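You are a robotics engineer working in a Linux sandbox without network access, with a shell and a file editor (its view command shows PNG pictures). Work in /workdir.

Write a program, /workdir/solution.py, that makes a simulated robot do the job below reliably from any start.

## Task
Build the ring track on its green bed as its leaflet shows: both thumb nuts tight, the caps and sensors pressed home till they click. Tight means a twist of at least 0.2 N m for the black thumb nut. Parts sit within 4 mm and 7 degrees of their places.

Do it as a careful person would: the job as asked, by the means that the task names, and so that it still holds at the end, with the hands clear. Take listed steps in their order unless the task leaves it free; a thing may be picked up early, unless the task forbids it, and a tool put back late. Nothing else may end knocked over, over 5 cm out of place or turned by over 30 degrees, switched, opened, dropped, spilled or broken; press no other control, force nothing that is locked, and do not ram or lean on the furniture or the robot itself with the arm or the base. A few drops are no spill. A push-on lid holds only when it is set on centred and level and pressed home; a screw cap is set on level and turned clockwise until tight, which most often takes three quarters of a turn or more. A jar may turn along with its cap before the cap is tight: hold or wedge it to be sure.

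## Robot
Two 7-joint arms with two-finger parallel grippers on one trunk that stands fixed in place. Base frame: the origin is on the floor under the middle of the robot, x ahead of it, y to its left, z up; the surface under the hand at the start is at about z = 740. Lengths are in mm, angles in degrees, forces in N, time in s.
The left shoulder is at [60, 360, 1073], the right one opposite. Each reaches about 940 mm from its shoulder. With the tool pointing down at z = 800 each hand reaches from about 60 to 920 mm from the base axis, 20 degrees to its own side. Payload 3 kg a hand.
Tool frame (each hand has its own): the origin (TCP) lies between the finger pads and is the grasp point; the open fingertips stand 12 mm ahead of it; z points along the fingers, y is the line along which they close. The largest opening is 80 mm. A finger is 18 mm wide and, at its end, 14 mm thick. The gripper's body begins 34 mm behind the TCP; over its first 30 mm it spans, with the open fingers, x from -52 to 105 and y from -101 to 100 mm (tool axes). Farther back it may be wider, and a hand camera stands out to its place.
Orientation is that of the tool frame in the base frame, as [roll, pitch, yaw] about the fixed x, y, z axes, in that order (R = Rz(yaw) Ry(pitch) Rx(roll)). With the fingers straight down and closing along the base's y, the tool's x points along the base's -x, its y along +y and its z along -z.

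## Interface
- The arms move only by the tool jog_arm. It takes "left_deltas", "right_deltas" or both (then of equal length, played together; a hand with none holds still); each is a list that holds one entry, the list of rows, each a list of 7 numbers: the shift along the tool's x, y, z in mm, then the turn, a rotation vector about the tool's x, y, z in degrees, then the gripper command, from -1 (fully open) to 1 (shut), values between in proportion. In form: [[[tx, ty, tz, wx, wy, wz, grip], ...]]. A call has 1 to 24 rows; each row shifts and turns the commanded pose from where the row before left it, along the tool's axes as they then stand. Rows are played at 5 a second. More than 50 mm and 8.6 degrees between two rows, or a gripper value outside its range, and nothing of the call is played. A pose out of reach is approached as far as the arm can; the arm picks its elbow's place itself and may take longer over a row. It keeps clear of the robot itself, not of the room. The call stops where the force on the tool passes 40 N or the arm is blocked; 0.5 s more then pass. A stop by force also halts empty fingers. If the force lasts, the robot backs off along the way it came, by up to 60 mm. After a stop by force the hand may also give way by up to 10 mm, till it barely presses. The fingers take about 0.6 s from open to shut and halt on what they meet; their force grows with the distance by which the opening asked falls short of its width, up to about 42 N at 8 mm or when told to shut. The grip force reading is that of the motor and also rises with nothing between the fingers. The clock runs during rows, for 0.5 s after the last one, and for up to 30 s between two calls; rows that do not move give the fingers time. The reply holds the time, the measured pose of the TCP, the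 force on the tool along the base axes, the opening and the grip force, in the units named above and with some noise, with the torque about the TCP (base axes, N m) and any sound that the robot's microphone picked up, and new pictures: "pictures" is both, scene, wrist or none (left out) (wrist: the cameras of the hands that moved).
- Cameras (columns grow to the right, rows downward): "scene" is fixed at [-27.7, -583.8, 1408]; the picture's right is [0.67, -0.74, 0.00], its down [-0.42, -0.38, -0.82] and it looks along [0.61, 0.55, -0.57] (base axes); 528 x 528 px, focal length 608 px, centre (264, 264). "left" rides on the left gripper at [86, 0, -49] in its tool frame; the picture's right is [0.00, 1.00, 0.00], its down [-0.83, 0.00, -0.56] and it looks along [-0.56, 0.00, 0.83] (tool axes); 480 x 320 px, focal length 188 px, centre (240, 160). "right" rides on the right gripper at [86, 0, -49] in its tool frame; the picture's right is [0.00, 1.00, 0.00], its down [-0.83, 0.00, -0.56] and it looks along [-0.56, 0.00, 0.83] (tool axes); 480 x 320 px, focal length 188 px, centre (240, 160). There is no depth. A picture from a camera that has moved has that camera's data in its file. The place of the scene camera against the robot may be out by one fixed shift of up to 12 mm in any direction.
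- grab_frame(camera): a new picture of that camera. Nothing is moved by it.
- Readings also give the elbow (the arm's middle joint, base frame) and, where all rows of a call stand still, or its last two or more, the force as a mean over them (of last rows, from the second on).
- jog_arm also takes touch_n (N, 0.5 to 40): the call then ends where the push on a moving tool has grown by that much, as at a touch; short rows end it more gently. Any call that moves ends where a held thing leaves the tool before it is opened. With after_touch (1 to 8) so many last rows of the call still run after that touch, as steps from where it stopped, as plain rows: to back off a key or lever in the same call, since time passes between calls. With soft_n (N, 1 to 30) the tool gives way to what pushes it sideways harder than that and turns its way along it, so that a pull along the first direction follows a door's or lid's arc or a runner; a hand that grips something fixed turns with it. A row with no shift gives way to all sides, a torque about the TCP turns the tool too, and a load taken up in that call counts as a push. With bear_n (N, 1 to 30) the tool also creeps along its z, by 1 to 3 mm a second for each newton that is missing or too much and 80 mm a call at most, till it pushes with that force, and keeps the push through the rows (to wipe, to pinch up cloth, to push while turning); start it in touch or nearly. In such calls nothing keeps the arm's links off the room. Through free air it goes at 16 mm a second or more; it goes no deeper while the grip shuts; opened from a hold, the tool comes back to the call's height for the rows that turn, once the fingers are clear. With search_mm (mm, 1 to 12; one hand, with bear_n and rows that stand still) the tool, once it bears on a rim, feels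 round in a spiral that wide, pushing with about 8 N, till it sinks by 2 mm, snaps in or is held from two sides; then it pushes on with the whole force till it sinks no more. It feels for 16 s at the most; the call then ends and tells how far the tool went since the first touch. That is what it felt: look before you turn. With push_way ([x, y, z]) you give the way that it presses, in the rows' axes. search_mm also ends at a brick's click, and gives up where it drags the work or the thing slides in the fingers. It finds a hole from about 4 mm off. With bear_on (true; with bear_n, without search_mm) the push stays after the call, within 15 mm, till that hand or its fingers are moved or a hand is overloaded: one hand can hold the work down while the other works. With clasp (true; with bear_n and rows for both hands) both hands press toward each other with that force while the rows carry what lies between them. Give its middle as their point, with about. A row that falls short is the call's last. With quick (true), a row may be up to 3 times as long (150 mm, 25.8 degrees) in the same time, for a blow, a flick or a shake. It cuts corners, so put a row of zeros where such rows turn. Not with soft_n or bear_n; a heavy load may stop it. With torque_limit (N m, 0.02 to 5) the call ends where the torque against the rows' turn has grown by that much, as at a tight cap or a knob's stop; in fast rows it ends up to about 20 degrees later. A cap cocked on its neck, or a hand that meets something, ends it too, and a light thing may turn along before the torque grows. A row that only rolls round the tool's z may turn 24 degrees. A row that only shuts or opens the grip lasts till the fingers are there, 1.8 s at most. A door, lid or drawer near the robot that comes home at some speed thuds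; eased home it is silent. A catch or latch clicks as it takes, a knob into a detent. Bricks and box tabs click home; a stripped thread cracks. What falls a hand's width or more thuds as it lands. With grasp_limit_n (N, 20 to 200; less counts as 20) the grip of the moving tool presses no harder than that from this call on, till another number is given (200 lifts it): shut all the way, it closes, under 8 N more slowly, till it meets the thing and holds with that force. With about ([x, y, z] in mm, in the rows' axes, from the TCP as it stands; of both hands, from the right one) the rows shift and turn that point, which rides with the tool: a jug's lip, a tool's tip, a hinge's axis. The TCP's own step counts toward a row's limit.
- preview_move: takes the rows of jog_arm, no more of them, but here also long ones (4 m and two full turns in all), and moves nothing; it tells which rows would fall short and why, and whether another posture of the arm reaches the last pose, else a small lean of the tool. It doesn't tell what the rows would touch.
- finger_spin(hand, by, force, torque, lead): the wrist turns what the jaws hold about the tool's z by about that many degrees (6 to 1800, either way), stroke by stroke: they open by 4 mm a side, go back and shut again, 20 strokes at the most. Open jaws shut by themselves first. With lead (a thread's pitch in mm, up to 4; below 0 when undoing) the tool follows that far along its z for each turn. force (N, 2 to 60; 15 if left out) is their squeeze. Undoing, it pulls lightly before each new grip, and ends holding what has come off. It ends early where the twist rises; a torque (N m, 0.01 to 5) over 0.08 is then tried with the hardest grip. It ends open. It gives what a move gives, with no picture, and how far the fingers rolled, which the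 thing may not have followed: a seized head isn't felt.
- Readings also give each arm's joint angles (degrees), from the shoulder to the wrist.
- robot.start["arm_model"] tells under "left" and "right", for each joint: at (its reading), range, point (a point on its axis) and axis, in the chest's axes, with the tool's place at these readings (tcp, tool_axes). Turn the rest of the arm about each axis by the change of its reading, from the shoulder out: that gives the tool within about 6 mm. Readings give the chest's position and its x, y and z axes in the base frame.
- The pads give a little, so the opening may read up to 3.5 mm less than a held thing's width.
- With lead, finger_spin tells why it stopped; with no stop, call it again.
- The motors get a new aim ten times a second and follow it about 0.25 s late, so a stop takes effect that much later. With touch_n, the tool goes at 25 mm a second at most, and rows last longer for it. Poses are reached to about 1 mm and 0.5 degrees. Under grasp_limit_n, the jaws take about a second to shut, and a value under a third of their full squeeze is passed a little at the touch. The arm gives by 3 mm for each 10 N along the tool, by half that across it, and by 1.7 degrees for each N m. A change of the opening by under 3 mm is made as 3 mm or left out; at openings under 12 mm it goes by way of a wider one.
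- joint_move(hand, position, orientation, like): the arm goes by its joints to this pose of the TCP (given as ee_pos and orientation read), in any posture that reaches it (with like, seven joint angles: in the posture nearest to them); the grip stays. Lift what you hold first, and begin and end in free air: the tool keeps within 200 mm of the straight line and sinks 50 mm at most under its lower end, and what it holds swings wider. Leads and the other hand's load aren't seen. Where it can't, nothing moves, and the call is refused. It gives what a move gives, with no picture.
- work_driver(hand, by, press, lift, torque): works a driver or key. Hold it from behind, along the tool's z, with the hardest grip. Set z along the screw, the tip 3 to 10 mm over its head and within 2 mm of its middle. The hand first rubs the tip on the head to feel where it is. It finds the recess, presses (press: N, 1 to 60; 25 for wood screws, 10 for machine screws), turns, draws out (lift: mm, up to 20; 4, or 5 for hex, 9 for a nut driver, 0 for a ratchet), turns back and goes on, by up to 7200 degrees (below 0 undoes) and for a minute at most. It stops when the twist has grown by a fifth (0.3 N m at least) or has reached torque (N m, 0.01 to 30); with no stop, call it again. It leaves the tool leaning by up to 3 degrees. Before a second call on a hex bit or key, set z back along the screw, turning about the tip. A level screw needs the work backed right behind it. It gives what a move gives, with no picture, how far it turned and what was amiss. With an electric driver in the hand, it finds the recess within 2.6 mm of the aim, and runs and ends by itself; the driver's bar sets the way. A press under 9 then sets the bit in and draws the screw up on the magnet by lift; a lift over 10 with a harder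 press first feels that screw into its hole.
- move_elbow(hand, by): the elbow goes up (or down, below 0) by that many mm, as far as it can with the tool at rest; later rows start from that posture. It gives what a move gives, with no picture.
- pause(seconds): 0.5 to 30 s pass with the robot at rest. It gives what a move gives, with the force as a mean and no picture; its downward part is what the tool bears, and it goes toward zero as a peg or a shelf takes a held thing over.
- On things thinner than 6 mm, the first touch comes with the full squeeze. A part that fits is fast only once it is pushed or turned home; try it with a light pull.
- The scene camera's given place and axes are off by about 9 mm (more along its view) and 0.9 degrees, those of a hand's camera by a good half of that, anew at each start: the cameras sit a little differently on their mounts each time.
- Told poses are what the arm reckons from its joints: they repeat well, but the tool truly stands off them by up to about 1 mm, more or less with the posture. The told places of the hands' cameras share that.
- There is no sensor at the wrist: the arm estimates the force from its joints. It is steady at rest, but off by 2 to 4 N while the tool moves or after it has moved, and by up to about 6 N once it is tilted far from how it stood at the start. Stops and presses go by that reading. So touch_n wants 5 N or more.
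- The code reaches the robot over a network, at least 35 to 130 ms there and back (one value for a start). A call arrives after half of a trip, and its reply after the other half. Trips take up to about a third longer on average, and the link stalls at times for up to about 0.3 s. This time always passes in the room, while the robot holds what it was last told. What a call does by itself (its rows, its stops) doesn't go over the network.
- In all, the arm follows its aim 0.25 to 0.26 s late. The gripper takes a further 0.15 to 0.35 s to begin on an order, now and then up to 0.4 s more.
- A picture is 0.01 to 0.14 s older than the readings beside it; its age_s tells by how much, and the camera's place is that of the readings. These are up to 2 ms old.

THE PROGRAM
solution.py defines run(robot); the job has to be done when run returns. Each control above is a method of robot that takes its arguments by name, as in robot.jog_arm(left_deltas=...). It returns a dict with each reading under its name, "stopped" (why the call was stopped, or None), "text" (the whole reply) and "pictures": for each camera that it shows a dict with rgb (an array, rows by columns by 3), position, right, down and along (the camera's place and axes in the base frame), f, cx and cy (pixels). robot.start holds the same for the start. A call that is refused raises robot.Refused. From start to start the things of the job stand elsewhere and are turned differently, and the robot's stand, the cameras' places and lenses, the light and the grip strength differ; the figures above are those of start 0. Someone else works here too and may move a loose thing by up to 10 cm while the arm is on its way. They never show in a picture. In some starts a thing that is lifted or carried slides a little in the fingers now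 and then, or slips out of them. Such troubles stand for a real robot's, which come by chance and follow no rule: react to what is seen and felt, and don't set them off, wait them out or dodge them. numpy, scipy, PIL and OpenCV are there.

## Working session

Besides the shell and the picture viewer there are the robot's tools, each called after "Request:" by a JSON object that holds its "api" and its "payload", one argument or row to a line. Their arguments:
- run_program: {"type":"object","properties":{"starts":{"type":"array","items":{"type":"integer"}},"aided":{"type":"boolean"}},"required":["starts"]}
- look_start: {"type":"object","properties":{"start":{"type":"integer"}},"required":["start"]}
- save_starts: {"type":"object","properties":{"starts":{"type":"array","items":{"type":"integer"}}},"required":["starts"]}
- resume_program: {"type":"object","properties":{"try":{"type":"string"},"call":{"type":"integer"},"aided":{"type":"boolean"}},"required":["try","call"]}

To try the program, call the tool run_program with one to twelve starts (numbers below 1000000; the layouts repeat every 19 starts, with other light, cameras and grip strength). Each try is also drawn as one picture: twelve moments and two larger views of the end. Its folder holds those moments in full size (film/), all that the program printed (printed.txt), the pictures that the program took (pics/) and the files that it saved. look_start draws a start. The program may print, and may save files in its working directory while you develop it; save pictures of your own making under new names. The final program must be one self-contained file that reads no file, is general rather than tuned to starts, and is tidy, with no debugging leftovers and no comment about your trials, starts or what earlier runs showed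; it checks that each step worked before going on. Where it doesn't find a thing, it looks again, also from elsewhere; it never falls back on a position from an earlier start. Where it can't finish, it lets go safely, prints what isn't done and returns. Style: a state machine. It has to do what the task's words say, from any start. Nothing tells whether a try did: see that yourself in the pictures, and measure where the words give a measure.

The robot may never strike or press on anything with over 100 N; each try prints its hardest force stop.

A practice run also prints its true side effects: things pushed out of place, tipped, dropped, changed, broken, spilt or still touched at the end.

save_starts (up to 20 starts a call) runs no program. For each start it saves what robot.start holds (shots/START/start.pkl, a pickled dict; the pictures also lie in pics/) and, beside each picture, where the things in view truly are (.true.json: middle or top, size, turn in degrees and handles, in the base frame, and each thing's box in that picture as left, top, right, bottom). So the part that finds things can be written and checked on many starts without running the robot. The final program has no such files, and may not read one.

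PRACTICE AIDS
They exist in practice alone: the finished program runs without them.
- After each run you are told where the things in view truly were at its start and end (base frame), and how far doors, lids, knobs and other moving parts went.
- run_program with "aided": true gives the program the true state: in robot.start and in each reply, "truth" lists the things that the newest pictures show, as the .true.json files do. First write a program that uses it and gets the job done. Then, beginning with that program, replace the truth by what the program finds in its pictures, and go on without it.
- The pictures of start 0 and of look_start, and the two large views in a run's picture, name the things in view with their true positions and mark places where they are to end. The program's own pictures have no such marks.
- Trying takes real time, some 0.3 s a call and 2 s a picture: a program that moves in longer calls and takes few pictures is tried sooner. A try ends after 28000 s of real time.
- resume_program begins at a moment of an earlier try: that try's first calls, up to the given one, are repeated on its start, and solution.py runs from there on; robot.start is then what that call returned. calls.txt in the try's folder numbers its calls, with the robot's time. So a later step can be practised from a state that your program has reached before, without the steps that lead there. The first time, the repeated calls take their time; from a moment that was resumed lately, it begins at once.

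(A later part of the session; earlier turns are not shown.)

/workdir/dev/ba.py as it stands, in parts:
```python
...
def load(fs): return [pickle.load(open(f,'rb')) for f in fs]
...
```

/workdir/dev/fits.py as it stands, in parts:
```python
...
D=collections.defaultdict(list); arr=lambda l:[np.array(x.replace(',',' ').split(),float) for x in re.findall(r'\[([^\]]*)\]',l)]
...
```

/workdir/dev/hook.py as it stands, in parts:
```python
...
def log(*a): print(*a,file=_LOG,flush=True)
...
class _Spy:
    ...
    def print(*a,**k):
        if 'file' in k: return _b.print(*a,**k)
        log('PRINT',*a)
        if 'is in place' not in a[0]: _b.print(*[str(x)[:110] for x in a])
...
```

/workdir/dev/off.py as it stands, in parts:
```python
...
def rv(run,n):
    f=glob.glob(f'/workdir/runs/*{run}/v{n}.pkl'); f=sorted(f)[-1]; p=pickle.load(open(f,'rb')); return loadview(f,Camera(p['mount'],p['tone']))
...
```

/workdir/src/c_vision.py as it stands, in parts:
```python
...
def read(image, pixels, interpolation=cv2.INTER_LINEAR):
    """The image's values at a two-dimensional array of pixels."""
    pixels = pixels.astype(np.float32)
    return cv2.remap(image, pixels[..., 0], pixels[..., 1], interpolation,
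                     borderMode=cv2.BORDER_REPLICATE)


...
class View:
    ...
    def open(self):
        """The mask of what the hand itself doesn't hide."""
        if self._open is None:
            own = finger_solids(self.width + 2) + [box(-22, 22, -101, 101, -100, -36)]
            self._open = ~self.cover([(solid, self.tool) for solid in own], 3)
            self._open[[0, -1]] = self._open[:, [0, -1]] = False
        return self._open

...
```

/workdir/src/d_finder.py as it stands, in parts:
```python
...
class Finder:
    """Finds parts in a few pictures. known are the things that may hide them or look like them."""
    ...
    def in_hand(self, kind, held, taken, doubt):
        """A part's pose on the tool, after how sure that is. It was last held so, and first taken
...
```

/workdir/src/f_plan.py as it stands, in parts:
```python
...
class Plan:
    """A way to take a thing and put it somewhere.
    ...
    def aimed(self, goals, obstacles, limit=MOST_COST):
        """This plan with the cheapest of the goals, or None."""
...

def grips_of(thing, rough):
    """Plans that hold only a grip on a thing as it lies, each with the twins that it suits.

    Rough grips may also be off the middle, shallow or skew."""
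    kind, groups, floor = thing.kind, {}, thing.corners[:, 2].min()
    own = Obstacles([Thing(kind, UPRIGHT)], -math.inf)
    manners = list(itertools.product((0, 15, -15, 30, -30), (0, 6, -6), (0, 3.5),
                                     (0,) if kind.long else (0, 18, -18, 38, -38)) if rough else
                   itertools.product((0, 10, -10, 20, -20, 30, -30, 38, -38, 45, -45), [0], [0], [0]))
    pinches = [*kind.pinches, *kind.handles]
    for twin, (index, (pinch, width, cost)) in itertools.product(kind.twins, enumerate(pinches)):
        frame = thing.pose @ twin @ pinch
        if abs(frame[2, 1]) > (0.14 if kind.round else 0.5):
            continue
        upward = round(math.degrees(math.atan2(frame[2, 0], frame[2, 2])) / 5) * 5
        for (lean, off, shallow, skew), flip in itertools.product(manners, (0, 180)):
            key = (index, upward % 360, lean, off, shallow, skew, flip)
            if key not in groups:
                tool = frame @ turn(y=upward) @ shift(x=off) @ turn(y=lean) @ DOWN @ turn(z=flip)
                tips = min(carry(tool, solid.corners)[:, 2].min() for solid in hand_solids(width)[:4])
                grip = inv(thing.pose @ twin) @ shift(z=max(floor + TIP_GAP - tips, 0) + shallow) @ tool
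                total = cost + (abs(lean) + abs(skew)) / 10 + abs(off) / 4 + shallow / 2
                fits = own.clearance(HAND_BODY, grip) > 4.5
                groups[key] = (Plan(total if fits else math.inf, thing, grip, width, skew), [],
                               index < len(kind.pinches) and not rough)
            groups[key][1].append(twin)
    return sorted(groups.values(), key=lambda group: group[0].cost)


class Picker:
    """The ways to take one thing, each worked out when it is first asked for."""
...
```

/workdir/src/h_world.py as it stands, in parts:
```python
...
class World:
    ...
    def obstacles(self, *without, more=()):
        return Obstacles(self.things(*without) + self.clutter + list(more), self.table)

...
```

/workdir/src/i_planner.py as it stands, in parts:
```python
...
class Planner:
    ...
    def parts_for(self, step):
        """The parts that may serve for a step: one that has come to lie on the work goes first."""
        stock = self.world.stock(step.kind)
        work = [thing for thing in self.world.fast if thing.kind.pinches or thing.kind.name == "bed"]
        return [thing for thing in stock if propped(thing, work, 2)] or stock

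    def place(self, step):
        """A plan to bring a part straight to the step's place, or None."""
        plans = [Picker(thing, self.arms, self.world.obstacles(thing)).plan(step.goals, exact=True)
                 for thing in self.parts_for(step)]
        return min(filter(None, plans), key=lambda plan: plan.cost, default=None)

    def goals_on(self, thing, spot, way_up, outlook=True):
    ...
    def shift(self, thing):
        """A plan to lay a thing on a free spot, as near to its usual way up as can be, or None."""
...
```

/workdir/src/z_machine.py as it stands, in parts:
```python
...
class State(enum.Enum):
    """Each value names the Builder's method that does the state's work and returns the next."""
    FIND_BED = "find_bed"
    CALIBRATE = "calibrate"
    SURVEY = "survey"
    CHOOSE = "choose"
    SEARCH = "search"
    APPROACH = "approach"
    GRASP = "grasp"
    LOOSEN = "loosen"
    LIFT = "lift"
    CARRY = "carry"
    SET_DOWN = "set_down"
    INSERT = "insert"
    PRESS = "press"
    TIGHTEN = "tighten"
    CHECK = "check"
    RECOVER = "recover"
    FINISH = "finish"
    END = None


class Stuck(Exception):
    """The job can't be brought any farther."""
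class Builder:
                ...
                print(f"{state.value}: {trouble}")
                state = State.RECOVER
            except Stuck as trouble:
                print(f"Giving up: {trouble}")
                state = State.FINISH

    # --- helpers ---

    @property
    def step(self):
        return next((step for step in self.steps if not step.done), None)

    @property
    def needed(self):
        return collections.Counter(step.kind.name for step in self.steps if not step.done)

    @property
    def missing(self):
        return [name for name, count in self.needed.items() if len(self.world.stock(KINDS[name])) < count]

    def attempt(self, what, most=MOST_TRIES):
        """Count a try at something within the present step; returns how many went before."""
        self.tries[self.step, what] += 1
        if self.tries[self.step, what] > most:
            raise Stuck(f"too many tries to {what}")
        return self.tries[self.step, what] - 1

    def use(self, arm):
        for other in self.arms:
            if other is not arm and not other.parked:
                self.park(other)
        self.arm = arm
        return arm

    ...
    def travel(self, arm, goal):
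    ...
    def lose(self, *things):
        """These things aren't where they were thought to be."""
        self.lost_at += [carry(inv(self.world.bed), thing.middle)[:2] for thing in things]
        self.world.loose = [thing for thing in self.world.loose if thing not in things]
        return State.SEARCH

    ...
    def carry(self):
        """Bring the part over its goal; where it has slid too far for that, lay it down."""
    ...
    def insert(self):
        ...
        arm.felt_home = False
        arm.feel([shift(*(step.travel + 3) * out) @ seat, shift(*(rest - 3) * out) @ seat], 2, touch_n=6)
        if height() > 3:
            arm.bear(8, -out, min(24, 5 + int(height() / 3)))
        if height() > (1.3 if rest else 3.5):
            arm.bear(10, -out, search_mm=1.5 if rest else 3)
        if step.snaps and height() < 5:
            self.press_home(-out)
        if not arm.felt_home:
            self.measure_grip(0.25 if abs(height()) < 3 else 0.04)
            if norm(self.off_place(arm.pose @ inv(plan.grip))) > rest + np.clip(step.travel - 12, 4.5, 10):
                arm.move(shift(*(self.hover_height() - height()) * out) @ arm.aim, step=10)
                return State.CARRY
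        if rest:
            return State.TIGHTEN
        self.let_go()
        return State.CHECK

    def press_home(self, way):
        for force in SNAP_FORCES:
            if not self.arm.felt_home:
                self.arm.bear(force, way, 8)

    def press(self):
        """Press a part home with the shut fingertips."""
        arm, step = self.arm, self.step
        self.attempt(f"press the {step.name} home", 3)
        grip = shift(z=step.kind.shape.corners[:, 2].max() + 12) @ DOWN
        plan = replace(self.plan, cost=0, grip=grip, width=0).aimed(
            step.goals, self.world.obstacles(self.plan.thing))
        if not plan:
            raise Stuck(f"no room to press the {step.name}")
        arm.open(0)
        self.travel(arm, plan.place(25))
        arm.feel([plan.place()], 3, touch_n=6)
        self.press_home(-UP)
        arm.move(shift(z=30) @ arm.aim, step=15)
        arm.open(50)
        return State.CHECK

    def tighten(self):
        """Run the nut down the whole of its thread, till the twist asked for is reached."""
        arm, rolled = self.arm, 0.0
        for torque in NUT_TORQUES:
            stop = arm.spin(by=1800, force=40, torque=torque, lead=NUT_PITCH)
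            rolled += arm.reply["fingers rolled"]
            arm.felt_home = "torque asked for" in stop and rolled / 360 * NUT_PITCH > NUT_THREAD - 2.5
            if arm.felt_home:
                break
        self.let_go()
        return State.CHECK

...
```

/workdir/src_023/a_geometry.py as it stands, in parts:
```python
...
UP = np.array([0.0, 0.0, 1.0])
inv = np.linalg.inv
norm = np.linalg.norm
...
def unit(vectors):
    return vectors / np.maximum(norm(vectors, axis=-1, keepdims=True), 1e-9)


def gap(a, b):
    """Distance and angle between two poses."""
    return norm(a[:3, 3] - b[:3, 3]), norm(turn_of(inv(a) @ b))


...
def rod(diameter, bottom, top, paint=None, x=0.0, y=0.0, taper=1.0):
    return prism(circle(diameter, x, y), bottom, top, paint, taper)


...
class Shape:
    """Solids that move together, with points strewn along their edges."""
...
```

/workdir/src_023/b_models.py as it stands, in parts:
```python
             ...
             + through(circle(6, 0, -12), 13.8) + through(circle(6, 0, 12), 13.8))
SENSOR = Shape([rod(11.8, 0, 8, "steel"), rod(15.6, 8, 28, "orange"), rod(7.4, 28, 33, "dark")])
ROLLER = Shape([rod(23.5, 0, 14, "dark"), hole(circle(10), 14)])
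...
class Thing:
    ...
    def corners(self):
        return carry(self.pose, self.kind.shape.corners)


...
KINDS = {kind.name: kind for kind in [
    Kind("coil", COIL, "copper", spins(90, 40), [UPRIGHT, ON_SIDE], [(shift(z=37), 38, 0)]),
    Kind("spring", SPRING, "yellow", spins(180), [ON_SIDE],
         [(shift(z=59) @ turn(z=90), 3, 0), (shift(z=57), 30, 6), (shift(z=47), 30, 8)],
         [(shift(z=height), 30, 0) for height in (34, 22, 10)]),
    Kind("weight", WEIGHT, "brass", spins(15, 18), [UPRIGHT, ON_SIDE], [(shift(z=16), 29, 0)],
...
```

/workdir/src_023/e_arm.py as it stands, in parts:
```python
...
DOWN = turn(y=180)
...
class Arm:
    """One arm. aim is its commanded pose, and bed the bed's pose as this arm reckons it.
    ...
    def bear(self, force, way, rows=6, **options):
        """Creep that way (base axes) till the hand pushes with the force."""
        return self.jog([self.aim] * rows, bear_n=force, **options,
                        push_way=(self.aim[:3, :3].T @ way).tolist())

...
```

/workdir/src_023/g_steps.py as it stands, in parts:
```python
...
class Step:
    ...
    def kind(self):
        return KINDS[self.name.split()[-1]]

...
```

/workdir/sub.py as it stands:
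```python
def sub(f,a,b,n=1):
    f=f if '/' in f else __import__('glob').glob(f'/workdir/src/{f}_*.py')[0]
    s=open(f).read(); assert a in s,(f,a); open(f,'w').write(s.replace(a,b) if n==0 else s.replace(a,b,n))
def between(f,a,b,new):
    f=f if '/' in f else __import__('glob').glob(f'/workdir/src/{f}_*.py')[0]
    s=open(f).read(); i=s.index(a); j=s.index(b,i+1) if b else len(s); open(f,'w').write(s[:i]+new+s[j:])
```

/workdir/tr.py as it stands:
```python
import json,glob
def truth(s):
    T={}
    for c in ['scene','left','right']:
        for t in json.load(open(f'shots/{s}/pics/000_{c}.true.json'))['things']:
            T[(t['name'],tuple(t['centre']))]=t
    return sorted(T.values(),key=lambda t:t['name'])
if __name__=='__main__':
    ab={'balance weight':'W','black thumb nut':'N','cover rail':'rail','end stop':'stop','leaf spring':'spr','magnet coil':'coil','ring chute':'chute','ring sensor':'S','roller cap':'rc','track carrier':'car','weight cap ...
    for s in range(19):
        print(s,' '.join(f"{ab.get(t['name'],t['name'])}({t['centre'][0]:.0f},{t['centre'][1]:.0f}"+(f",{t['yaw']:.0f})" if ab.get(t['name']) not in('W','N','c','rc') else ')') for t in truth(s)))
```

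View /workdir/v/rec.png

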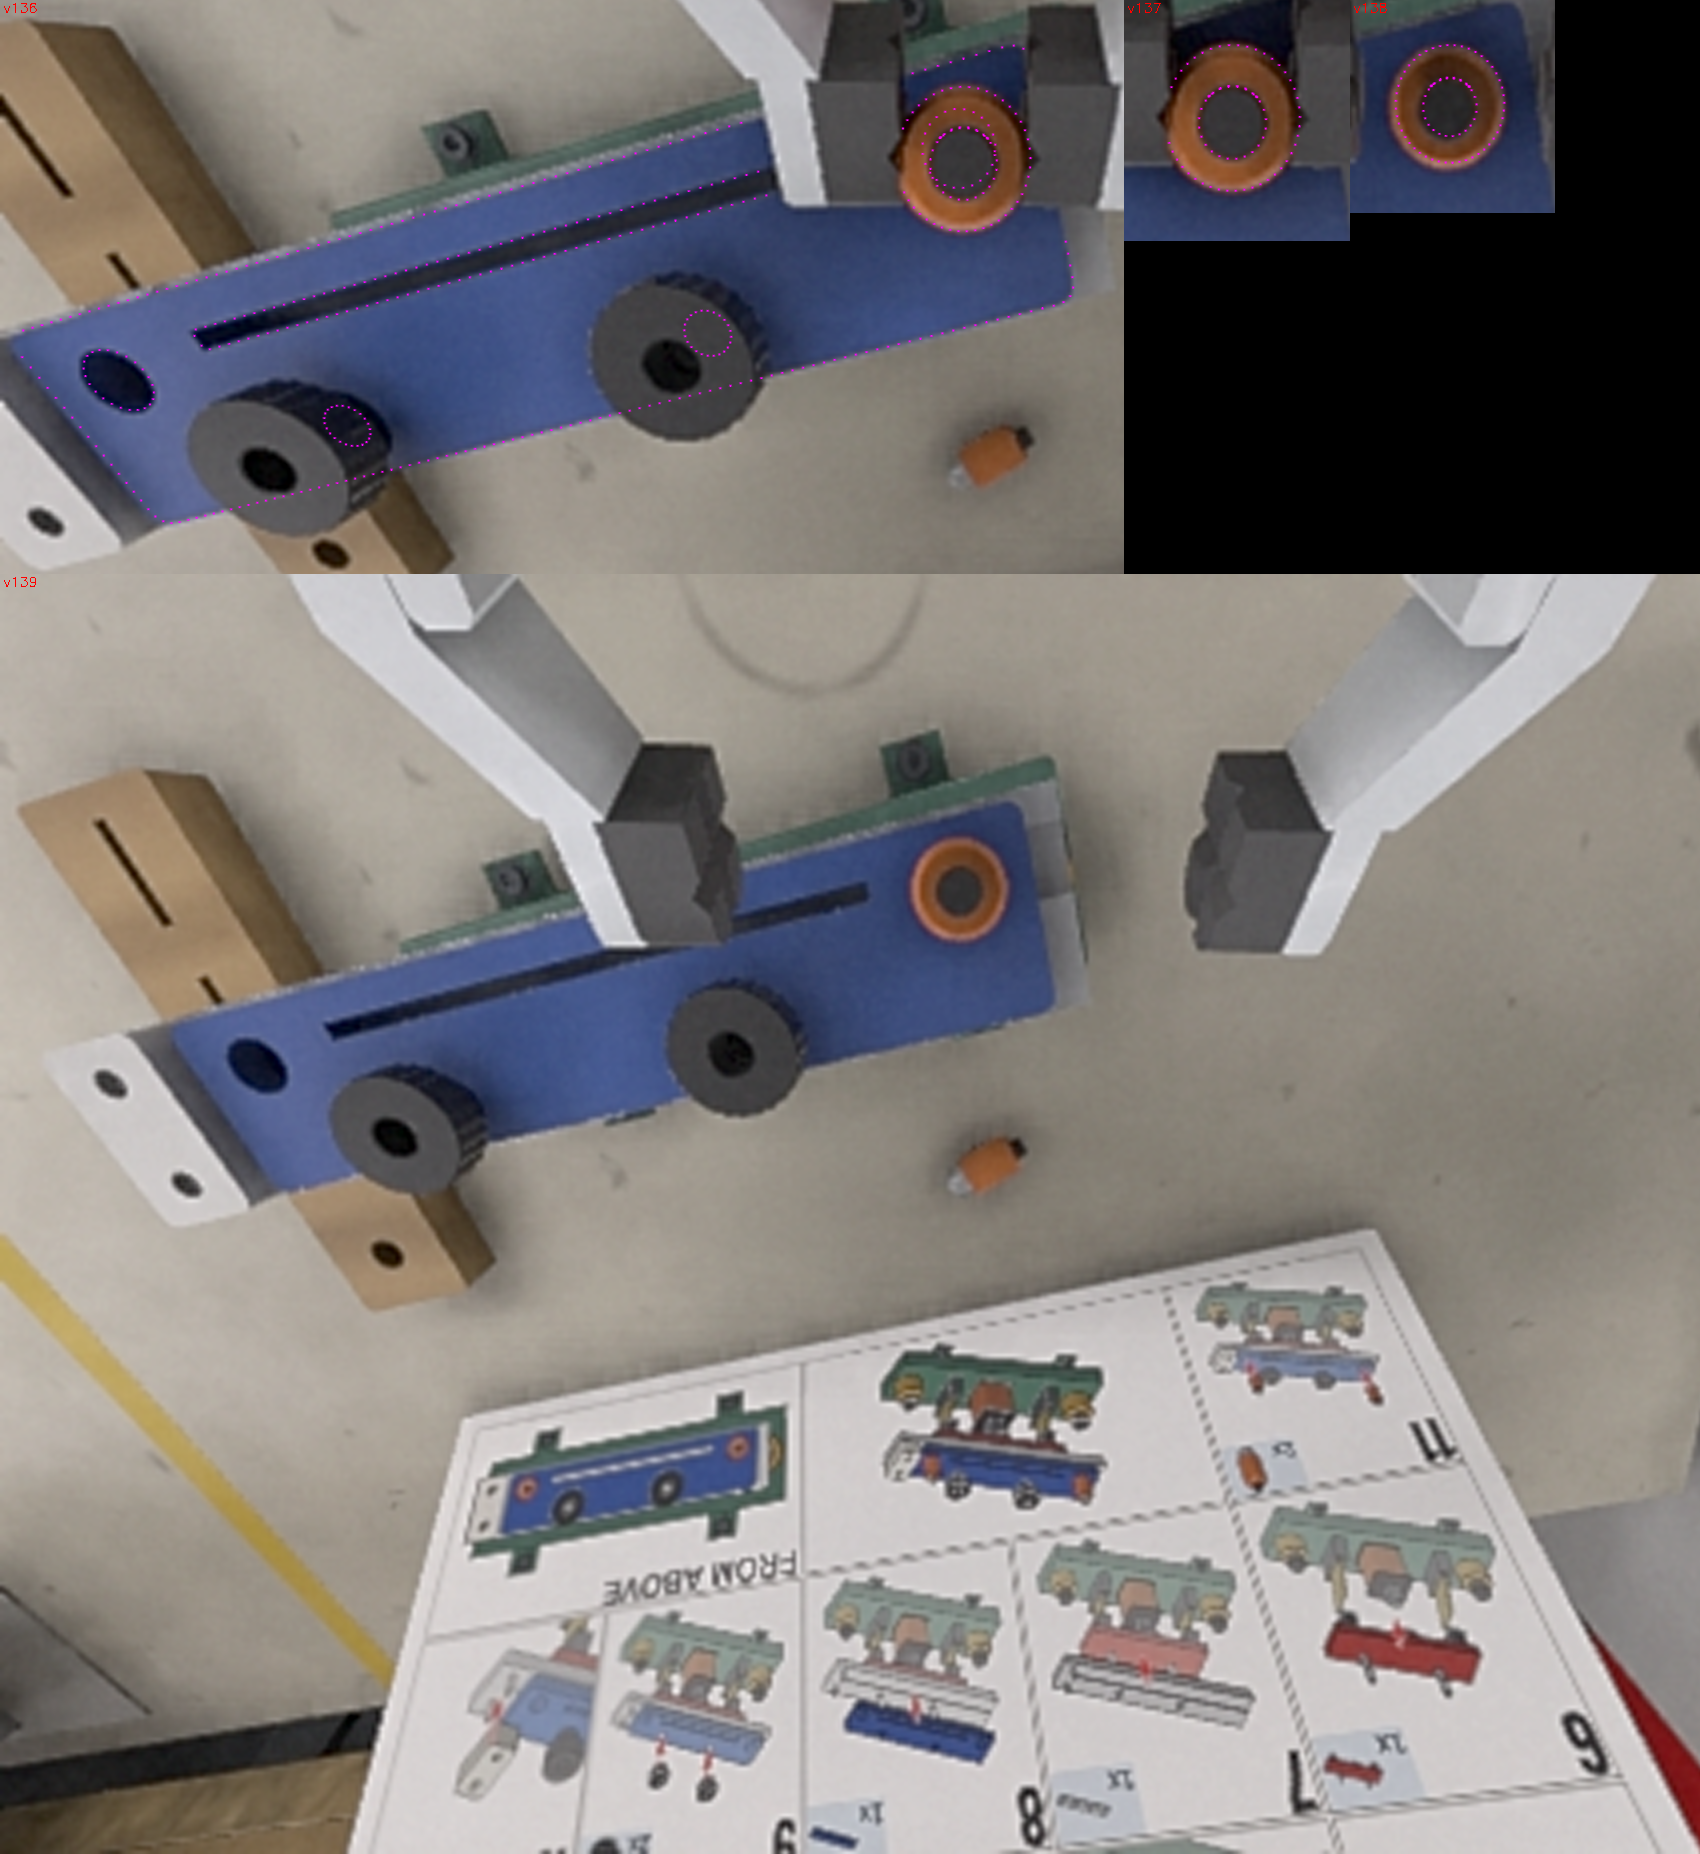

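```bash
cd /workdir && for r in 024_start129 023_start123 026_start140; do awk '/STATE insert (left|right) sensor/{c=1} /STATE check/{c=0} c' runs/$r/log.txt | grep "seat\|bear_n\|touch_n" | cut -c1-150; done; grep -n "bear" runs/026_start136/calls.txt | tail -2 | cut -c1-400
```

```text
seat [626.5  72.1 877.4] shift [-0.4 -0.8 -0. ]
   #419 jog r t969 [626.8  72.6 881.6] F [ 0.8 -0.6 -1. ] w 14.3 touch_n=6 stopped in row 10 (right hand): TOUCH
   #420 jog r t971 [627.1  72.7 881.5] F [ 1.2 -1.3  7.5] w 14.3 bear_n=8
   #421 jog r t988 [628.2  74.5 881.5] F [-1.1 -5.1  5.3] w 14.3 bear_n=10 search_mm=3 the right tool went since the first touch: [1.0, 1.7, 0.0]
   #422 jog r t990 [627.6  76.2 877.8] F [-2.2 -2.4 14.4] w 14.3 bear_n=15
   #423 jog r t992 [627.2  78.1 875.9] F [-0.1 -0.3 22.7] w 14.9 bear_n=23 heard: snap
seat [638.  -99.8 879.4] shift [-0.5 -0.2  0. ]
   #467 jog r t1065 [637.7 -99.8 882.8] F [-0.2 -1.2  1.9] w 14.6 touch_n=6 stopped in row 10 (right hand): TOUCH
   #468 jog r t1067 [638.5 -99.5 882.6] F [-0.7 -1.5  7.8] w 14.6 bear_n=8
   #469 jog r t1069 [638.8 -99.8 881.4] F [-4.6 -1.7 14.7] w 14.6 bear_n=15 heard: snap
seat [641.1 175.3 876.2] shift [ 0.3 -1.   0. ]
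   #504 jog l t1159 [641.6 175.4 880.2] F [-1.   0.8  0.2] w 14.8 touch_n=6 stops so far: 1, the hardest at 40 N stopped in row 10 (left hand): TOUCH
   #505 jog l t1161 [641.9 175.5 880. ] F [-2.3  1.4  8.7] w 14.8 bear_n=8 stops so far: 1, the hardest at 40 N
   #506 jog l t1177 [642.7 177.7 879.4] F [-1.7 -2.2  7.8] w 14.8 bear_n=10 search_mm=3 the left tool went since the first touch: [0.6, 2.5, -0.5] sto
   #507 jog l t1180 [642.7 179.  877.7] F [-4.1  0.4 13.1] w 14.8 bear_n=15 stops so far: 1, the hardest at 40 N
   #508 jog l t1182 [643.6 180.3 875.5] F [-5.1  3.5 22.1] w 14.8 bear_n=23 heard: snap stops so far: 1, the hardest at 40 N
seat [638.1   2.4 880.7] shift [-0.2  0.2  0. ]
   #531 jog r t1224 [638.1   2.7 883.7] F [-3.1  0.2  0.7] w 14.4 touch_n=6 stops so far: 1, the hardest at 40 N stopped in row 10 (right hand): TOUCH
   #532 jog r t1226 [638.5   2.7 883.5] F [-4.8 -0.8  8.7] w 14.4 bear_n=8 stops so far: 1, the hardest at 40 N
   #533 jog r t1228 [639.1   2.6 883.5] F [-5.6 -1.4 14.6] w 14.4 bear_n=15 stops so far: 1, the hardest at 40 N
   #534 jog r t1230 [638.9   2.  882.2] F [-8.8 -3.1 23.1] w 14.4 bear_n=23 heard: snap stops so far: 1, the hardest at 40 N
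seat [631.2  72.9 878.5] shift [0. 0. 0.]
   #382 jog r t959 [631.   73.5 877. ] F [-1.2 -3.5  5.1] w 14.6 touch_n=6
   #383 jog r t961 [630.9  75.3 875.4] F [-1.8 -2.2 13.2] w 14.6 bear_n=15
   #384 jog r t963 [630.7  76.9 873.1] F [-1.6  0.  22. ] w 14.8 bear_n=23 heard: snap
seat [636.5 -99.4 876.1] shift [-0.   0.1 -0. ]
   #428 jog r t1045 [ 636.9 -100.1  887.1] F [ 0.4 -2.9 -0.2] w 14.6 touch_n=6 stopped in row 7 (right hand): TOUCH
   #429 jog r t1047 [637.2 -99.7 887. ] F [-1.9 -3.3  6.6] w 14.6 bear_n=8
   #430 jog r t1052 [ 640.8 -101.5  880. ] F [-0.1 -1.2 -0.1] w 14.6 bear_n=10 search_mm=3 the right tool went since the first touch: [3.5, -1.9, -6.8
   #431 jog r t1054 [ 641.5 -101.4  879.8] F [-4.3 -2.  14.4] w 14.6 bear_n=15
   #432 jog r t1057 [ 641.3 -101.9  878.6] F [-6.9 -4.2 23.1] w 14.6 bear_n=23 heard: snap
```

```bash
cd /workdir && grep -n "def push\|self.press_home\|def press_home" src/*.py; grep -c "_bear" dev/hook.py; sed -n 374,379p runs/026_start136/calls.txt | cut -c1-160; ls runs/026_start136/state37*
```

```text
src/z_machine.py:383:            self.press_home(-out)
src/z_machine.py:394:    def press_home(self, way):
src/z_machine.py:411:        self.press_home(-UP)
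0
374 899.6 s jog_arm
375 900.1 s preview_move
376 900.2 s preview_move
377 902.8 s jog_arm
378 903.8 s jog_arm
379 904.5 s jog_arm
runs/026_start136/state374.pkl
```

```bash
cd /workdir && python - <<'EOF'
from sub import *
sub('g','''    @property
    def threaded(self):''','''    @property
    def push(self):
        """The way to press it home: on the track's ends, slanted in so that the track doesn't tip."""
        return unit(np.array([(8 - self.place[0, 3]) / 170 * (self.base == "rail"), 0, -1]))

    @property
    def threaded(self):''')
sub('z','self.press_home(-out)','self.press_home()')
sub('z','self.press_home(-UP)','self.press_home()')
sub('z','def press_home(self, way):','def press_home(self):')
sub('z','self.arm.bear(force, way, 8)','self.arm.bear(force, self.arm.bed[:3, :3] @ self.step.push, 8)')
between('z','''        arm, step = self.arm, self.step
        self.attempt(f"press the''','        self.travel(arm, plan.place(25))','''        step, obstacles = self.step, self.world.obstacles(self.plan.thing)
        self.attempt(f"press the {step.name} home", 4)
        grip = shift(z=step.kind.shape.corners[:, 2].max() + 12) @ DOWN
        plans = [Plan(0, self.plan.thing, grip, 0, 0, arm).aimed(step.goals, obstacles) for arm in self.arms]
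        plan = cheapest_plan(plans)
        if not plan:
            raise Stuck(f"no room to press the {step.name}")
        arm = self.use(plan.arm)
        arm.open(0)
''')
sub('f','def grips_of(','''def cheapest_plan(plans):
    return min(filter(None, plans), key=lambda plan: plan.cost, default=None)


def grips_of(''')
sub('i','''        plans = [Picker(thing, self.arms, self.world.obstacles(thing)).plan(step.goals, exact=True)
                 for thing in self.parts_for(step)]
        return min(filter(None, plans), key=lambda plan: plan.cost, default=None)
''','''        return cheapest_plan(Picker(thing, self.arms, self.world.obstacles(thing)).plan(step.goals, exact=True)
                             for thing in self.parts_for(step))
''')
open('dev/hook.py','a').write('''    _bear=Arm.bear
    def _bear2(self,*a,**k):
        r=_bear(self,*a,**k)
        if _CFG.get('tilt'):
            T=self.robot._r.grab_frame(camera=self.side).get('truth') or []; _CALLS[0]+=1
            log('   TILT',[(t['name'][-6:],t['centre'],t.get('tilt')) for t in T if t['name'] in('cover rail','ring sensor') and t['centre'][2]>800])
        return r
    Arm.bear=_bear2
''')
sub('./bd',"'drop':float,","'drop':float,'tilt':int,")
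EOF
./bd resume=026_start136:374 tilt=1; python dev/lint.py
```

```text
2207 lines
lines>110: [1512]
```

Request:
{"api": "resume_program", "payload": {
  "try": "026_start136",
  "call": 374,
  "aided": true
}}

```text
start 136: the program ran to its end; ended at 1048 s after 86 calls; force stops 0; side effects: none; picture: runs/027_start136/film.png
truly, at the start (base frame, mm): leaf spring middle [574.0, -36.0, 780.0], turned -90.0 degrees; leaf spring middle [622.0, -40.0, 780.0], turned -90.0 degrees; magnet coil middle [759.0, -169.0, 760.0], turned 155.0 degrees; balance weight middle [726.0, 111.0, 749.0], turned -153.0 degrees; balance weight middle [480.0, 33.0, 749.0], turned -176.0 degrees; track carrier middle [565.0, 293.0, 768.0], turned 1.0 degrees; ring chute middle [680.0, 387.0, 750.0], turned 1.0 degrees; cover rail middle [660.0, 464.0, 744.0], turned -3.0 degrees; end stop middle [575.0, -187.0, 747.0], turned -60.0 degrees; weight cap middle [537.0, 188.0, 746.0], turned 162.0 degrees; weight cap middle [516.0, -28.0, 746.0], turned -109.0 degrees; black thumb nut middle [758.0, 8.0, 749.0], turned -160.0 degrees; black thumb nut middle [633.0, -112.0, 749.0], turned -27.0 degrees; ring sensor middle [742.0, 201.0, 748.0], turned -71.0 degrees; ring sensor middle [699.0, -215.0, 748.0], turned 44.0 degrees; bending roller middle [509.0, -277.0, 747.0], turned -90.0 degrees
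truly, at the end (base frame, mm): leaf spring middle [644.0, 87.0, 797.0], turned -90.0 degrees; leaf spring middle [644.0, 193.0, 797.0], turned -90.0 degrees; magnet coil middle [644.0, 140.0, 780.0], turned 90.0 degrees; balance weight middle [644.0, 46.0, 769.0], turned 146.0 degrees; balance weight middle [644.0, 234.0, 769.0], turned -89.0 degrees; track carrier middle [644.0, 132.0, 843.0], turned -89.0 degrees; ring chute middle [644.0, 129.0, 854.0], turned -90.0 degrees; cover rail middle [644.0, 139.0, 858.0], turned -90.0 degrees; end stop middle [645.0, 32.0, 861.0], turned -89.0 degrees; weight cap middle [644.0, 234.0, 786.0], turned 120.0 degrees; weight cap middle [644.0, 46.0, 786.0], turned -48.0 degrees; black thumb nut middle [654.0, 96.0, 871.0], turned -170.0 degrees; black thumb nut middle [654.0, 168.0, 871.0], turned 4.0 degrees; ring sensor middle [636.0, 60.0, 871.0], turned -37.0 degrees; ring sensor middle [635.0, 217.0, 871.0], turned 166.0 degrees; ring track leaflet middle [906.0, 140.0, 873.0], turned -90.0 degrees
The ring track is built.
```

```bash
cd /workdir && r=$(ls runs | tail -1); echo $r; awk '/STATE (insert|press) (left|right) sensor/{c=1} /STATE check/{c=0} c' runs/$r/log.txt | grep "STATE\|seat\|bear_n\|touch_n\|TILT\|inhand" | cut -c1-170; tail -3 runs/$r/log.txt | cut -c1-200
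```

```text
027_start136
STATE insert left sensor call 389
inhand 0.85 [ 1.6  0.1 -0.8 -0.   0.2  0. ] true [-3.  0. 10.] tilt 0 err [2. 0. 0.]
inhand 0.89 [ 1.1  0.  -0.8 -0.   0.3 -0. ] true [-2.  0. 10.] tilt 0 err [ 3. -0. -1.]
seat [628.2 219.6 875.9] shift [ 0.1 -1.1  0. ]
   #393 jog r t927 [628.2 219.6 879.6] F [3.1 0.8 1.4] w 14.9 touch_n=6 stopped in row 11 (right hand): TOUCH
   #394 jog r t929 [628.5 220.  879.4] F [3.3 0.1 8.1] w 14.9 bear_n=8
   TILT [('r rail', [644.0, 139.0, 858.0], 0), ('sensor', [636.0, 218.0, 872.0], 0)]
   #396 jog r t931 [628.1 219.6 878.8] F [ 3.9  1.9 15.5] w 14.9 bear_n=15
   TILT [('r rail', [644.0, 139.0, 859.0], 1), ('sensor', [636.0, 217.0, 872.0], 0)]
   #398 jog r t933 [627.1 219.2 878. ] F [ 6.5  7.6 21.9] w 14.9 bear_n=23 heard: snap
   TILT [('r rail', [643.0, 139.0, 858.0], 0), ('sensor', [635.0, 217.0, 871.0], 1)]
STATE insert right sensor call 444
inhand 0.88 [ 1.3  0.1 -0.8 -0.  -0.   0. ] true [-3.  0. 11.] tilt 0 err [ 2.  0. -0.]
inhand 0.87 [ 0.5  0.  -0.4  0.   0.1  0. ] true [-3.  0. 11.] tilt 0 err [ 3.  0. -0.]
seat [637.5  52.4 876.8] shift [-0.7  0.   0. ]
   #448 jog r t1030 [638.1  52.9 880.4] F [ 0.5 -0.3 -2.6] w 14.9 touch_n=6 stopped in row 11 (right hand): TOUCH
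   #449 jog r t1032 [638.3  53.  880.1] F [-0.9 -1.6  7.9] w 14.9 bear_n=8
   TILT [('r rail', [643.0, 139.0, 858.0], 0), ('sensor', [636.0, 61.0, 872.0], 0), ('sensor', [635.0, 217.0, 871.0], 0)]
   #451 jog r t1034 [638.9  52.8 879.7] F [-3.2 -4.1 14.2] w 14.9 bear_n=15
   TILT [('r rail', [643.0, 139.0, 858.0], 0), ('sensor', [636.0, 61.0, 872.0], 0), ('sensor', [635.0, 217.0, 871.0], 0)]
   #453 jog r t1037 [638.6  53.8 879.1] F [-5.3 -6.  22.7] w 14.9 bear_n=23 heard: snap
   TILT [('r rail', [644.0, 140.0, 858.0], 0), ('sensor', [636.0, 62.0, 871.0], 0), ('sensor', [635.0, 219.0, 871.0], 0)]
   #461 jog r t1048 [503.9 139.  919.6] F [ 1.3  0.1 -0.5] w 79.9
   view 22
PRINT The ring track is built.
```

```bash
cd /workdir && cat dev/fits.py; python dev/fits.py 024 026 | cut -c1-420; cat > /tmp/a.py <<'EOF'
exec(open('/workdir/dev/off.py').read())
K=KINDS['sensor']; D=[]
for d in sorted(glob.glob('runs/026*')):
    run=d.split('/')[-1]; rec=pickle.load(open(d+'/rec.pkl','rb')); st=''
    for l in open(d+'/log.txt'):
        if l.startswith('STATE'): st=l
        if 'insert' in st and 'sensor' in st and l.startswith('   view'):
            n=l.split()[1]; P=[P for m,k,P in rec if m==n and k=='sensor'][0]; v=rv(run,n); m=carry(P,K.shape.middle)
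            c=min((t['centre'] for t in v.truth if t['name']=='ring sensor'),key=lambda c:norm(c-m)); D.append((v,P,np.array(c))); st=''
for dia,db in((15.6,7.4),(16,7.4),(16,7.7),(16.2,7.8),(16.4,8)):
    K.shape=Shape([rod(11.8, 0, 8, "steel"), rod(dia, 8, 28, "orange"), rod(db, 28, 33, "dark")]); E=[]
    for v,P,c in D:
        h=inv(v.tool)@shift(z=c[2]-carry(P,K.shape.middle)[2])@P; h0=h
        for i in range(3): s,h=Finder([v],[]).in_hand(K,h,h0,.04)
        E.append(np.r_[carry(v.tool@h,K.shape.middle)-c,s])
    print(dia,db,np.mean(E,0),np.std(E,0))
EOF
python /tmp/a.py
```

```text
# lateral misses (base x,y) of first touches and of final seats against the aimed seat, per step
import sys,re,glob,collections,numpy as np
np.set_printoptions(suppress=True,precision=1,linewidth=220)
D=collections.defaultdict(list); arr=lambda l:[np.array(x.replace(',',' ').split(),float) for x in re.findall(r'\[([^\]]*)\]',l)]
for d in sorted(d for p in sys.argv[1:] for d in glob.glob(f'/workdir/runs/{p}*')):
    cur=None
    for l in open(d+'/log.txt'):
        if l.startswith('STATE'):
            if cur and 'end' in cur: D[cur['n']].append(cur)
            cur=dict(n=' '.join(l.split()[2:-2]),how='',run=d[-3:]) if 'insert' in l else None
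        elif cur is not None:
            if l.startswith('seat'): cur['seat']=arr(l)[0]; cur['trust']=bool(np.any(arr(l)[1]))
            if 'touch_n=6' in l or 'bear_n' in l:
                A=arr(l); cur['end']=A[0]-cur['seat']; cur['F']=A[1]; cur['arm']=l.split()[2]
                if 'touch_n' in l: cur['first']=cur['end']
                cur['how']+='S' if 'search' in l else 'b' if 'bear_n=8' in l else ''
for n,L in D.items():
    ok=[c for c in L if c['end'][2]<(9 if 'nut' in n else 3.5)]; E=np.array([c['end'] for c in ok])
    print(f'{n:13} n{len(L)} ok{len(ok)} trust{sum(c["trust"] for c in L)} bear{sum("b" in c["how"] for c in L)} mean',E.mean(0),'sd',E.std(0),*[f"| {c['run']}{c['arm']} {c['first']}>{c['end']}".replace('  ',' ') for c in L if 'S' in c['how']])
coil          n17 ok17 trust16 bear4 mean [ 0.1 -0.4 -0.3] sd [0.3 0.5 0.7] | 116r [ 0.  0.1 54.7]>[-0.7 0.1 -1.6] | 137r [-0.1 -0.1 57.6]>[ 0.2 -1.9 -0.4] | 140r [ 0.5 -0.3 55.6]>[-0.1 -1. -1.8]
left spring   n17 ok17 trust16 bear5 mean [-0.   0.2  0.6] sd [0.7 0.3 0.8] | 138l [ 0.1 -1.9 9.1]>[-1.6 0.8 0.5] | 140r [-0.6 -4. 20.3]>[-1.7 1.  1.6]
right spring  n17 ok17 trust17 bear4 mean [-0.  -0.1  0.6] sd [0.5 0.3 1.1] | 137l [-0.1 -5.3 21.5]>[-1.6 -0.7 1.4]
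left weight   n17 ok17 trust17 bear2 mean [ 0.1 -0.1 -0.3] sd [0.4 0.4 0.3] | 131r [ 0.3 -0.3 26.4]>[-0.5 -1.  0.3]
right weight  n17 ok17 trust15 bear5 mean [-0.1  0.1 -0.4] sd [0.8 0.2 0.6] | 139l [-0.8 0.3 25.7]>[-1.5 0.1 0.3] | 144l [ 0. -0.1 25.3]>[-1.3 0.3 -1.3]
left cap      n17 ok17 trust16 bear4 mean [-0.  -0.1 -0.8] sd [0.3 0.3 0.6]
right cap     n17 ok17 trust16 bear6 mean [ 0.2  0.1 -1.4] sd [0.2 0.6 1.1]
carrier       n17 ok17 trust13 bear0 mean [ 0.2  0.1 -0.3] sd [0.3 0.4 0.3]
chute         n17 ok17 trust0 bear0 mean [ 0.2 -0.1  0.3] sd [0.3 0.3 0.2]
rail          n17 ok17 trust14 bear0 mean [ 0.2 -0.3 -0.1] sd [0.4 0.4 0.1]
left nut      n17 ok17 trust17 bear0 mean [ 0.  -0.2  7.7] sd [0.3 0.4 0.3]
right nut     n17 ok16 trust17 bear0 mean [0.2 0.1 7.8] sd [0.2 0.3 0.4] | 141r [-0.3 -0.1 9.2]>[-0.7 -0.2 9. ]
stop          n19 ok17 trust9 bear11 mean [ 0.  -0.3  0.2] sd [1.  1.1 0.5] | 116r [ 0.5 0.4 11.4]>[-2.6 -1.  0.4] | 121r [-0.3 1. 10. ]>[-0.3 -1.5 6.9] | 121r [ 0.5 0.2 10.5]>[-0.4 -2.5 -0.9] | 130r [ 0.1 -0.3 10.6]>[ 0.6 1.5 -0.5] | 136r [ 0.1 -0.1 9.8]>[ 0.3 -0.2 -0.2] | 139r [ 0.2 0.4 11.7]>[-0.7 -2.1 0.3] | 140r [ 0.3 -0.7 11.3]>[ 1.4 -2.1 9. ] | 140r [ 0.4 -0.3 11.5]>[ 2.8 -2.6 0.4]
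left sensor   n17 ok17 trust14 bear7 mean [ 0.5  1.4 -0.5] sd [0.6 1.6 1.9] | 121r [-0.2 0.6 6.9]>[-0.9 1.4 -3.7] | 129r [0.3 0.5 4.2]>[ 0.7 6. -1.5]
right sensor  n15 ok15 trust14 bear9 mean [ 1.1 -1.9  0.7] sd [1.3 1.  1.3] | 139l [ 0.2 -0.6 4.1]>[ 1.3 -3.1 1.3] | 140r [ 0.4 -0.7 11. ]>[ 4.8 -2.5 2.5] | 142r [ 0.6 -0.1 3.8]>[ 3.3 -0.4 2.6] | 143l [-0.3 -0.5 3.9]>[ 0.8 -1.2 2. ]
15.6 7.4 [ 0.03 -0.13  1.26  0.77] [0.79 0.61 1.17 0.07]
16 7.4 [ 0.01 -0.09 -0.23  0.76] [0.79 0.6  0.8  0.06]
16 7.7 [ 0.03 -0.09 -0.05  0.78] [0.78 0.6  0.67 0.07]
16.2 7.8 [ 0.02 -0.05 -0.87  0.78] [0.78 0.62 0.9  0.08]
16.4 8 [-0.02  0.03 -2.47  0.78] [0.83 0.71 1.09 0.08]
```

```bash
cd /workdir && python - <<'EOF'
from sub import *
sub('b','rod(15.6, 8, 28, "orange"), rod(7.4, 28, 33, "dark")','rod(16, 8, 28, "orange"), rod(7.7, 28, 33, "dark")')
sub('i','''        return cheapest_plan(Picker(thing, self.arms, self.world.obstacles(thing)).plan(step.goals, exact=True)
                             for thing in self.parts_for(step))
''','''        pickers = (Picker(thing, self.arms, self.world.obstacles(thing)) for thing in self.parts_for(step))
        return cheapest_plan(picker.plan(step.goals, exact=True) for picker in pickers)
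''')
open('dev/hook.py','a').write('''    _ph=Builder.press_home
    Builder.press_home=lambda s: None if _CFG.get('nopress') and s.arm.width>5 else _ph(s)
''')
sub('./bd',"'drop':float,","'drop':float,'nopress':int,")
EOF
./bd resume=026_start136:374 tilt=1 nopress=1; python dev/lint.py; grep "STATE choose left cap" runs/026_start136/log.txt
```

```text
2209 lines
lines>110: []
STATE choose left cap call 166
```

Request:
{"api": "resume_program", "payload": {
  "try": "026_start136",
  "call": 374,
  "aided": true
}}

```text
start 136: the program ran to its end; ended at 1017 s after 84 calls; force stops 0; side effects: none; picture: runs/028_start136/film.png
truly, at the start (base frame, mm): leaf spring middle [574.0, -36.0, 780.0], turned -90.0 degrees; leaf spring middle [622.0, -40.0, 780.0], turned -90.0 degrees; magnet coil middle [759.0, -169.0, 760.0], turned 155.0 degrees; balance weight middle [726.0, 111.0, 749.0], turned -153.0 degrees; balance weight middle [480.0, 33.0, 749.0], turned -176.0 degrees; track carrier middle [565.0, 293.0, 768.0], turned 1.0 degrees; ring chute middle [680.0, 387.0, 750.0], turned 1.0 degrees; cover rail middle [660.0, 464.0, 744.0], turned -3.0 degrees; end stop middle [575.0, -187.0, 747.0], turned -60.0 degrees; weight cap middle [537.0, 188.0, 746.0], turned 162.0 degrees; weight cap middle [516.0, -28.0, 746.0], turned -109.0 degrees; black thumb nut middle [758.0, 8.0, 749.0], turned -160.0 degrees; black thumb nut middle [633.0, -112.0, 749.0], turned -27.0 degrees; ring sensor middle [742.0, 201.0, 748.0], turned -71.0 degrees; ring sensor middle [699.0, -215.0, 748.0], turned 44.0 degrees; bending roller middle [509.0, -277.0, 747.0], turned -90.0 degrees
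truly, at the end (base frame, mm): leaf spring middle [644.0, 87.0, 797.0], turned -90.0 degrees; leaf spring middle [644.0, 193.0, 797.0], turned -90.0 degrees; magnet coil middle [644.0, 140.0, 780.0], turned 90.0 degrees; balance weight middle [644.0, 46.0, 769.0], turned 146.0 degrees; balance weight middle [644.0, 234.0, 769.0], turned -89.0 degrees; track carrier middle [645.0, 132.0, 843.0], turned -90.0 degrees; ring chute middle [645.0, 129.0, 854.0], turned -90.0 degrees; cover rail middle [645.0, 138.0, 858.0], turned -90.0 degrees; end stop middle [644.0, 32.0, 860.0], turned -90.0 degrees; weight cap middle [644.0, 234.0, 786.0], turned 120.0 degrees; weight cap middle [644.0, 46.0, 786.0], turned -48.0 degrees; black thumb nut middle [655.0, 96.0, 871.0], turned -171.0 degrees; black thumb nut middle [655.0, 168.0, 871.0], turned 3.0 degrees; ring sensor middle [742.0, 201.0, 748.0], turned -71.0 degrees; ring sensor middle [637.0, 217.0, 872.0], turned -173.0 degrees; thrust washer middle [509.0, -414.0, 744.0], turned -90.0 degrees
Giving up: too many tries to press the left sensor home
Not done: left sensor, right sensor
```

```bash
cd /workdir && r=$(ls runs | tail -1); echo $r; awk '/STATE (check|press) (left|right) sensor/{c=1} /STATE choose/{c=0} c' runs/$r/log.txt | grep "STATE\|seat\|bear_n\|touch_n\|TILT\|inhand\|refine" | cut -c1-170; tail -1 runs/$r/log.txt | cut -c1-200
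```

```text
028_start136
STATE check left sensor call 396
refine sensor 0.89 [-0.1  1.1  2.1 -0.1 -0.  -0. ]
STATE press left sensor call 399
   #404 jog l t947 [635.4 217.2 900.9] F [0.6 2.4 2.3] w 0.0 touch_n=6 stopped in row 10 (left hand): TOUCH
   #405 jog l t950 [636.8 215.7 900.6] F [-0.5  5.5 13.3] w 0.0 bear_n=15
   TILT [('r rail', [644.0, 139.0, 858.0], 0), ('sensor', [637.0, 216.0, 872.0], 3)]
   #407 jog l t952 [637.3 214.3 900.4] F [-1.1  8.6 21.3] w 0.0 bear_n=23
   TILT [('r rail', [644.0, 139.0, 858.0], 0), ('sensor', [637.0, 216.0, 872.0], 6)]
   #409 jog l t954 [637.2 213.5 900.4] F [-2.8 10.9 27.6] w 0.0 bear_n=30
   TILT [('r rail', [644.0, 139.0, 858.0], 0), ('sensor', [637.0, 216.0, 872.0], 7)]
STATE check left sensor call 412
refine sensor 0.78 [-0.8  0.8  0.6 -0.1  0.1 -0. ]
STATE press left sensor call 415
   #418 jog l t966 [635.7 217.  900.8] F [0.9 2.9 0.2] w 0.0 touch_n=6 stopped in row 10 (left hand): TOUCH
   #419 jog l t968 [636.8 215.1 900.2] F [-1.4  7.  15.7] w 0.0 bear_n=15
   TILT [('r rail', [644.0, 139.0, 858.0], 0), ('sensor', [637.0, 216.0, 872.0], 6)]
   #421 jog l t970 [637.  214.7 900.2] F [-2.6  9.4 20.2] w 0.0 bear_n=23
   TILT [('r rail', [645.0, 138.0, 858.0], 0), ('sensor', [637.0, 216.0, 872.0], 7)]
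   #423 jog l t972 [637.  214.2 900.3] F [-4.4 11.6 28.3] w 0.0 bear_n=30
   TILT [('r rail', [645.0, 138.0, 858.0], 0), ('sensor', [637.0, 216.0, 872.0], 7)]
STATE check left sensor call 426
refine sensor 0.77 [-1.   0.7  0.5 -0.1  0.1 -0. ]
STATE press left sensor call 429
   #432 jog l t984 [636.1 218.  901.1] F [-1.2  3.2  0.5] w 0.0 touch_n=6 stopped in row 10 (left hand): TOUCH
   #433 jog l t986 [637.  215.7 900.4] F [-2.9  5.2 12.3] w 0.0 bear_n=15
   TILT [('r rail', [645.0, 138.0, 858.0], 0), ('sensor', [637.0, 216.0, 872.0], 6)]
   #435 jog l t988 [637.6 214.8 900.5] F [-5.1  9.1 21.1] w 0.0 bear_n=23
   TILT [('r rail', [645.0, 138.0, 858.0], 0), ('sensor', [638.0, 216.0, 872.0], 7)]
   #437 jog l t990 [637.8 214.3 900.5] F [-6.6 11.6 27.1] w 0.0 bear_n=30
   TILT [('r rail', [645.0, 138.0, 858.0], 0), ('sensor', [638.0, 216.0, 872.0], 8)]
STATE check left sensor call 440
refine sensor 0.76 [-0.6  0.7  1.2 -0.1 -0.  -0. ]
STATE press left sensor call 443
   #446 jog l t1002 [636.5 217.3 901. ] F [-0.4  2.4  0.8] w 0.0 touch_n=6 stopped in row 10 (left hand): TOUCH
   #447 jog l t1004 [637.6 214.9 900.3] F [-2.1  5.9 15.4] w 0.0 bear_n=15
   TILT [('r rail', [645.0, 138.0, 858.0], 0), ('sensor', [637.0, 216.0, 872.0], 6)]
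   #449 jog l t1006 [638.1 214.7 900.3] F [-4.1  7.2 20.2] w 0.0 bear_n=23
   TILT [('r rail', [645.0, 138.0, 858.0], 0), ('sensor', [638.0, 216.0, 872.0], 7)]
   #451 jog l t1008 [638.2 214.2 900.5] F [-5.  10.8 28.4] w 0.0 bear_n=30
   TILT [('r rail', [645.0, 138.0, 858.0], 0), ('sensor', [638.0, 216.0, 872.0], 8)]
STATE check left sensor call 454
refine sensor 0.76 [-1.1  0.6  0.7  0.   0.2 -0. ]
STATE press left sensor call 457
STATE finish left sensor call 457
PRINT Not done: left sensor, right sensor
```

```bash
cd /workdir && python - <<'EOF'
from sub import *
between('z','    def press(self):','    def tighten(self):','')
sub('z','    PRESS = "press"\n','')
sub('z','''        if not arm.felt_home:
            if step.threaded or sure < 0.35 or np.greater(gap(pose, goal), (3.5, 6)).any():
                return self.lose(thing)
            if step.snaps:
                return State.PRESS
''','''        seen_home = sure > 0.35 and np.less(gap(pose, goal), (3.5, 6)).all()
        if not (arm.felt_home if step.snaps or step.threaded else seen_home):
            return self.lose(thing)
''')
sub('dev/hook.py',"and s.arm.width>5 else","and s.tries[s.step,f'fit the {s.step.name}']<2 else")
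EOF
./bd resume=026_start136:166 tilt=1 nopress=1; python dev/lint.py
```

```text
2188 lines
lines>110: []
```

Request:
{"api": "resume_program", "payload": {
  "try": "026_start136",
  "call": 166,
  "aided": true
}}

```text
start 136: the program ran to its end; ended at 1222 s after 418 calls; force stops 0; side effects: none; picture: runs/029_start136/film.png
truly, at the start (base frame, mm): leaf spring middle [574.0, -36.0, 780.0], turned -90.0 degrees; leaf spring middle [622.0, -40.0, 780.0], turned -90.0 degrees; magnet coil middle [759.0, -169.0, 760.0], turned 155.0 degrees; balance weight middle [726.0, 111.0, 749.0], turned -153.0 degrees; balance weight middle [480.0, 33.0, 749.0], turned -176.0 degrees; track carrier middle [565.0, 293.0, 768.0], turned 1.0 degrees; ring chute middle [680.0, 387.0, 750.0], turned 1.0 degrees; cover rail middle [660.0, 464.0, 744.0], turned -3.0 degrees; end stop middle [575.0, -187.0, 747.0], turned -60.0 degrees; weight cap middle [537.0, 188.0, 746.0], turned 162.0 degrees; weight cap middle [516.0, -28.0, 746.0], turned -109.0 degrees; black thumb nut middle [758.0, 8.0, 749.0], turned -160.0 degrees; black thumb nut middle [633.0, -112.0, 749.0], turned -27.0 degrees; ring sensor middle [742.0, 201.0, 748.0], turned -71.0 degrees; ring sensor middle [699.0, -215.0, 748.0], turned 44.0 degrees; bending roller middle [509.0, -277.0, 747.0], turned -90.0 degrees
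truly, at the end (base frame, mm): leaf spring middle [644.0, 87.0, 797.0], turned -90.0 degrees; leaf spring middle [644.0, 193.0, 797.0], turned -90.0 degrees; magnet coil middle [644.0, 140.0, 780.0], turned 90.0 degrees; balance weight middle [644.0, 46.0, 769.0], turned 146.0 degrees; balance weight middle [644.0, 234.0, 769.0], turned -89.0 degrees; track carrier middle [644.0, 132.0, 843.0], turned -90.0 degrees; ring chute middle [644.0, 130.0, 854.0], turned -90.0 degrees; cover rail middle [644.0, 139.0, 858.0], turned -90.0 degrees; end stop middle [644.0, 33.0, 860.0], turned -90.0 degrees; weight cap middle [644.0, 234.0, 786.0], turned 120.0 degrees; weight cap middle [644.0, 46.0, 786.0], turned -68.0 degrees; black thumb nut middle [654.0, 96.0, 871.0], turned -158.0 degrees; black thumb nut middle [654.0, 168.0, 871.0], turned -1.0 degrees; ring sensor middle [636.0, 61.0, 871.0], turned -37.0 degrees; ring sensor middle [636.0, 218.0, 871.0], turned 166.0 degrees; thrust washer middle [509.0, -414.0, 744.0], turned -90.0 degrees
The ring track is built.
```

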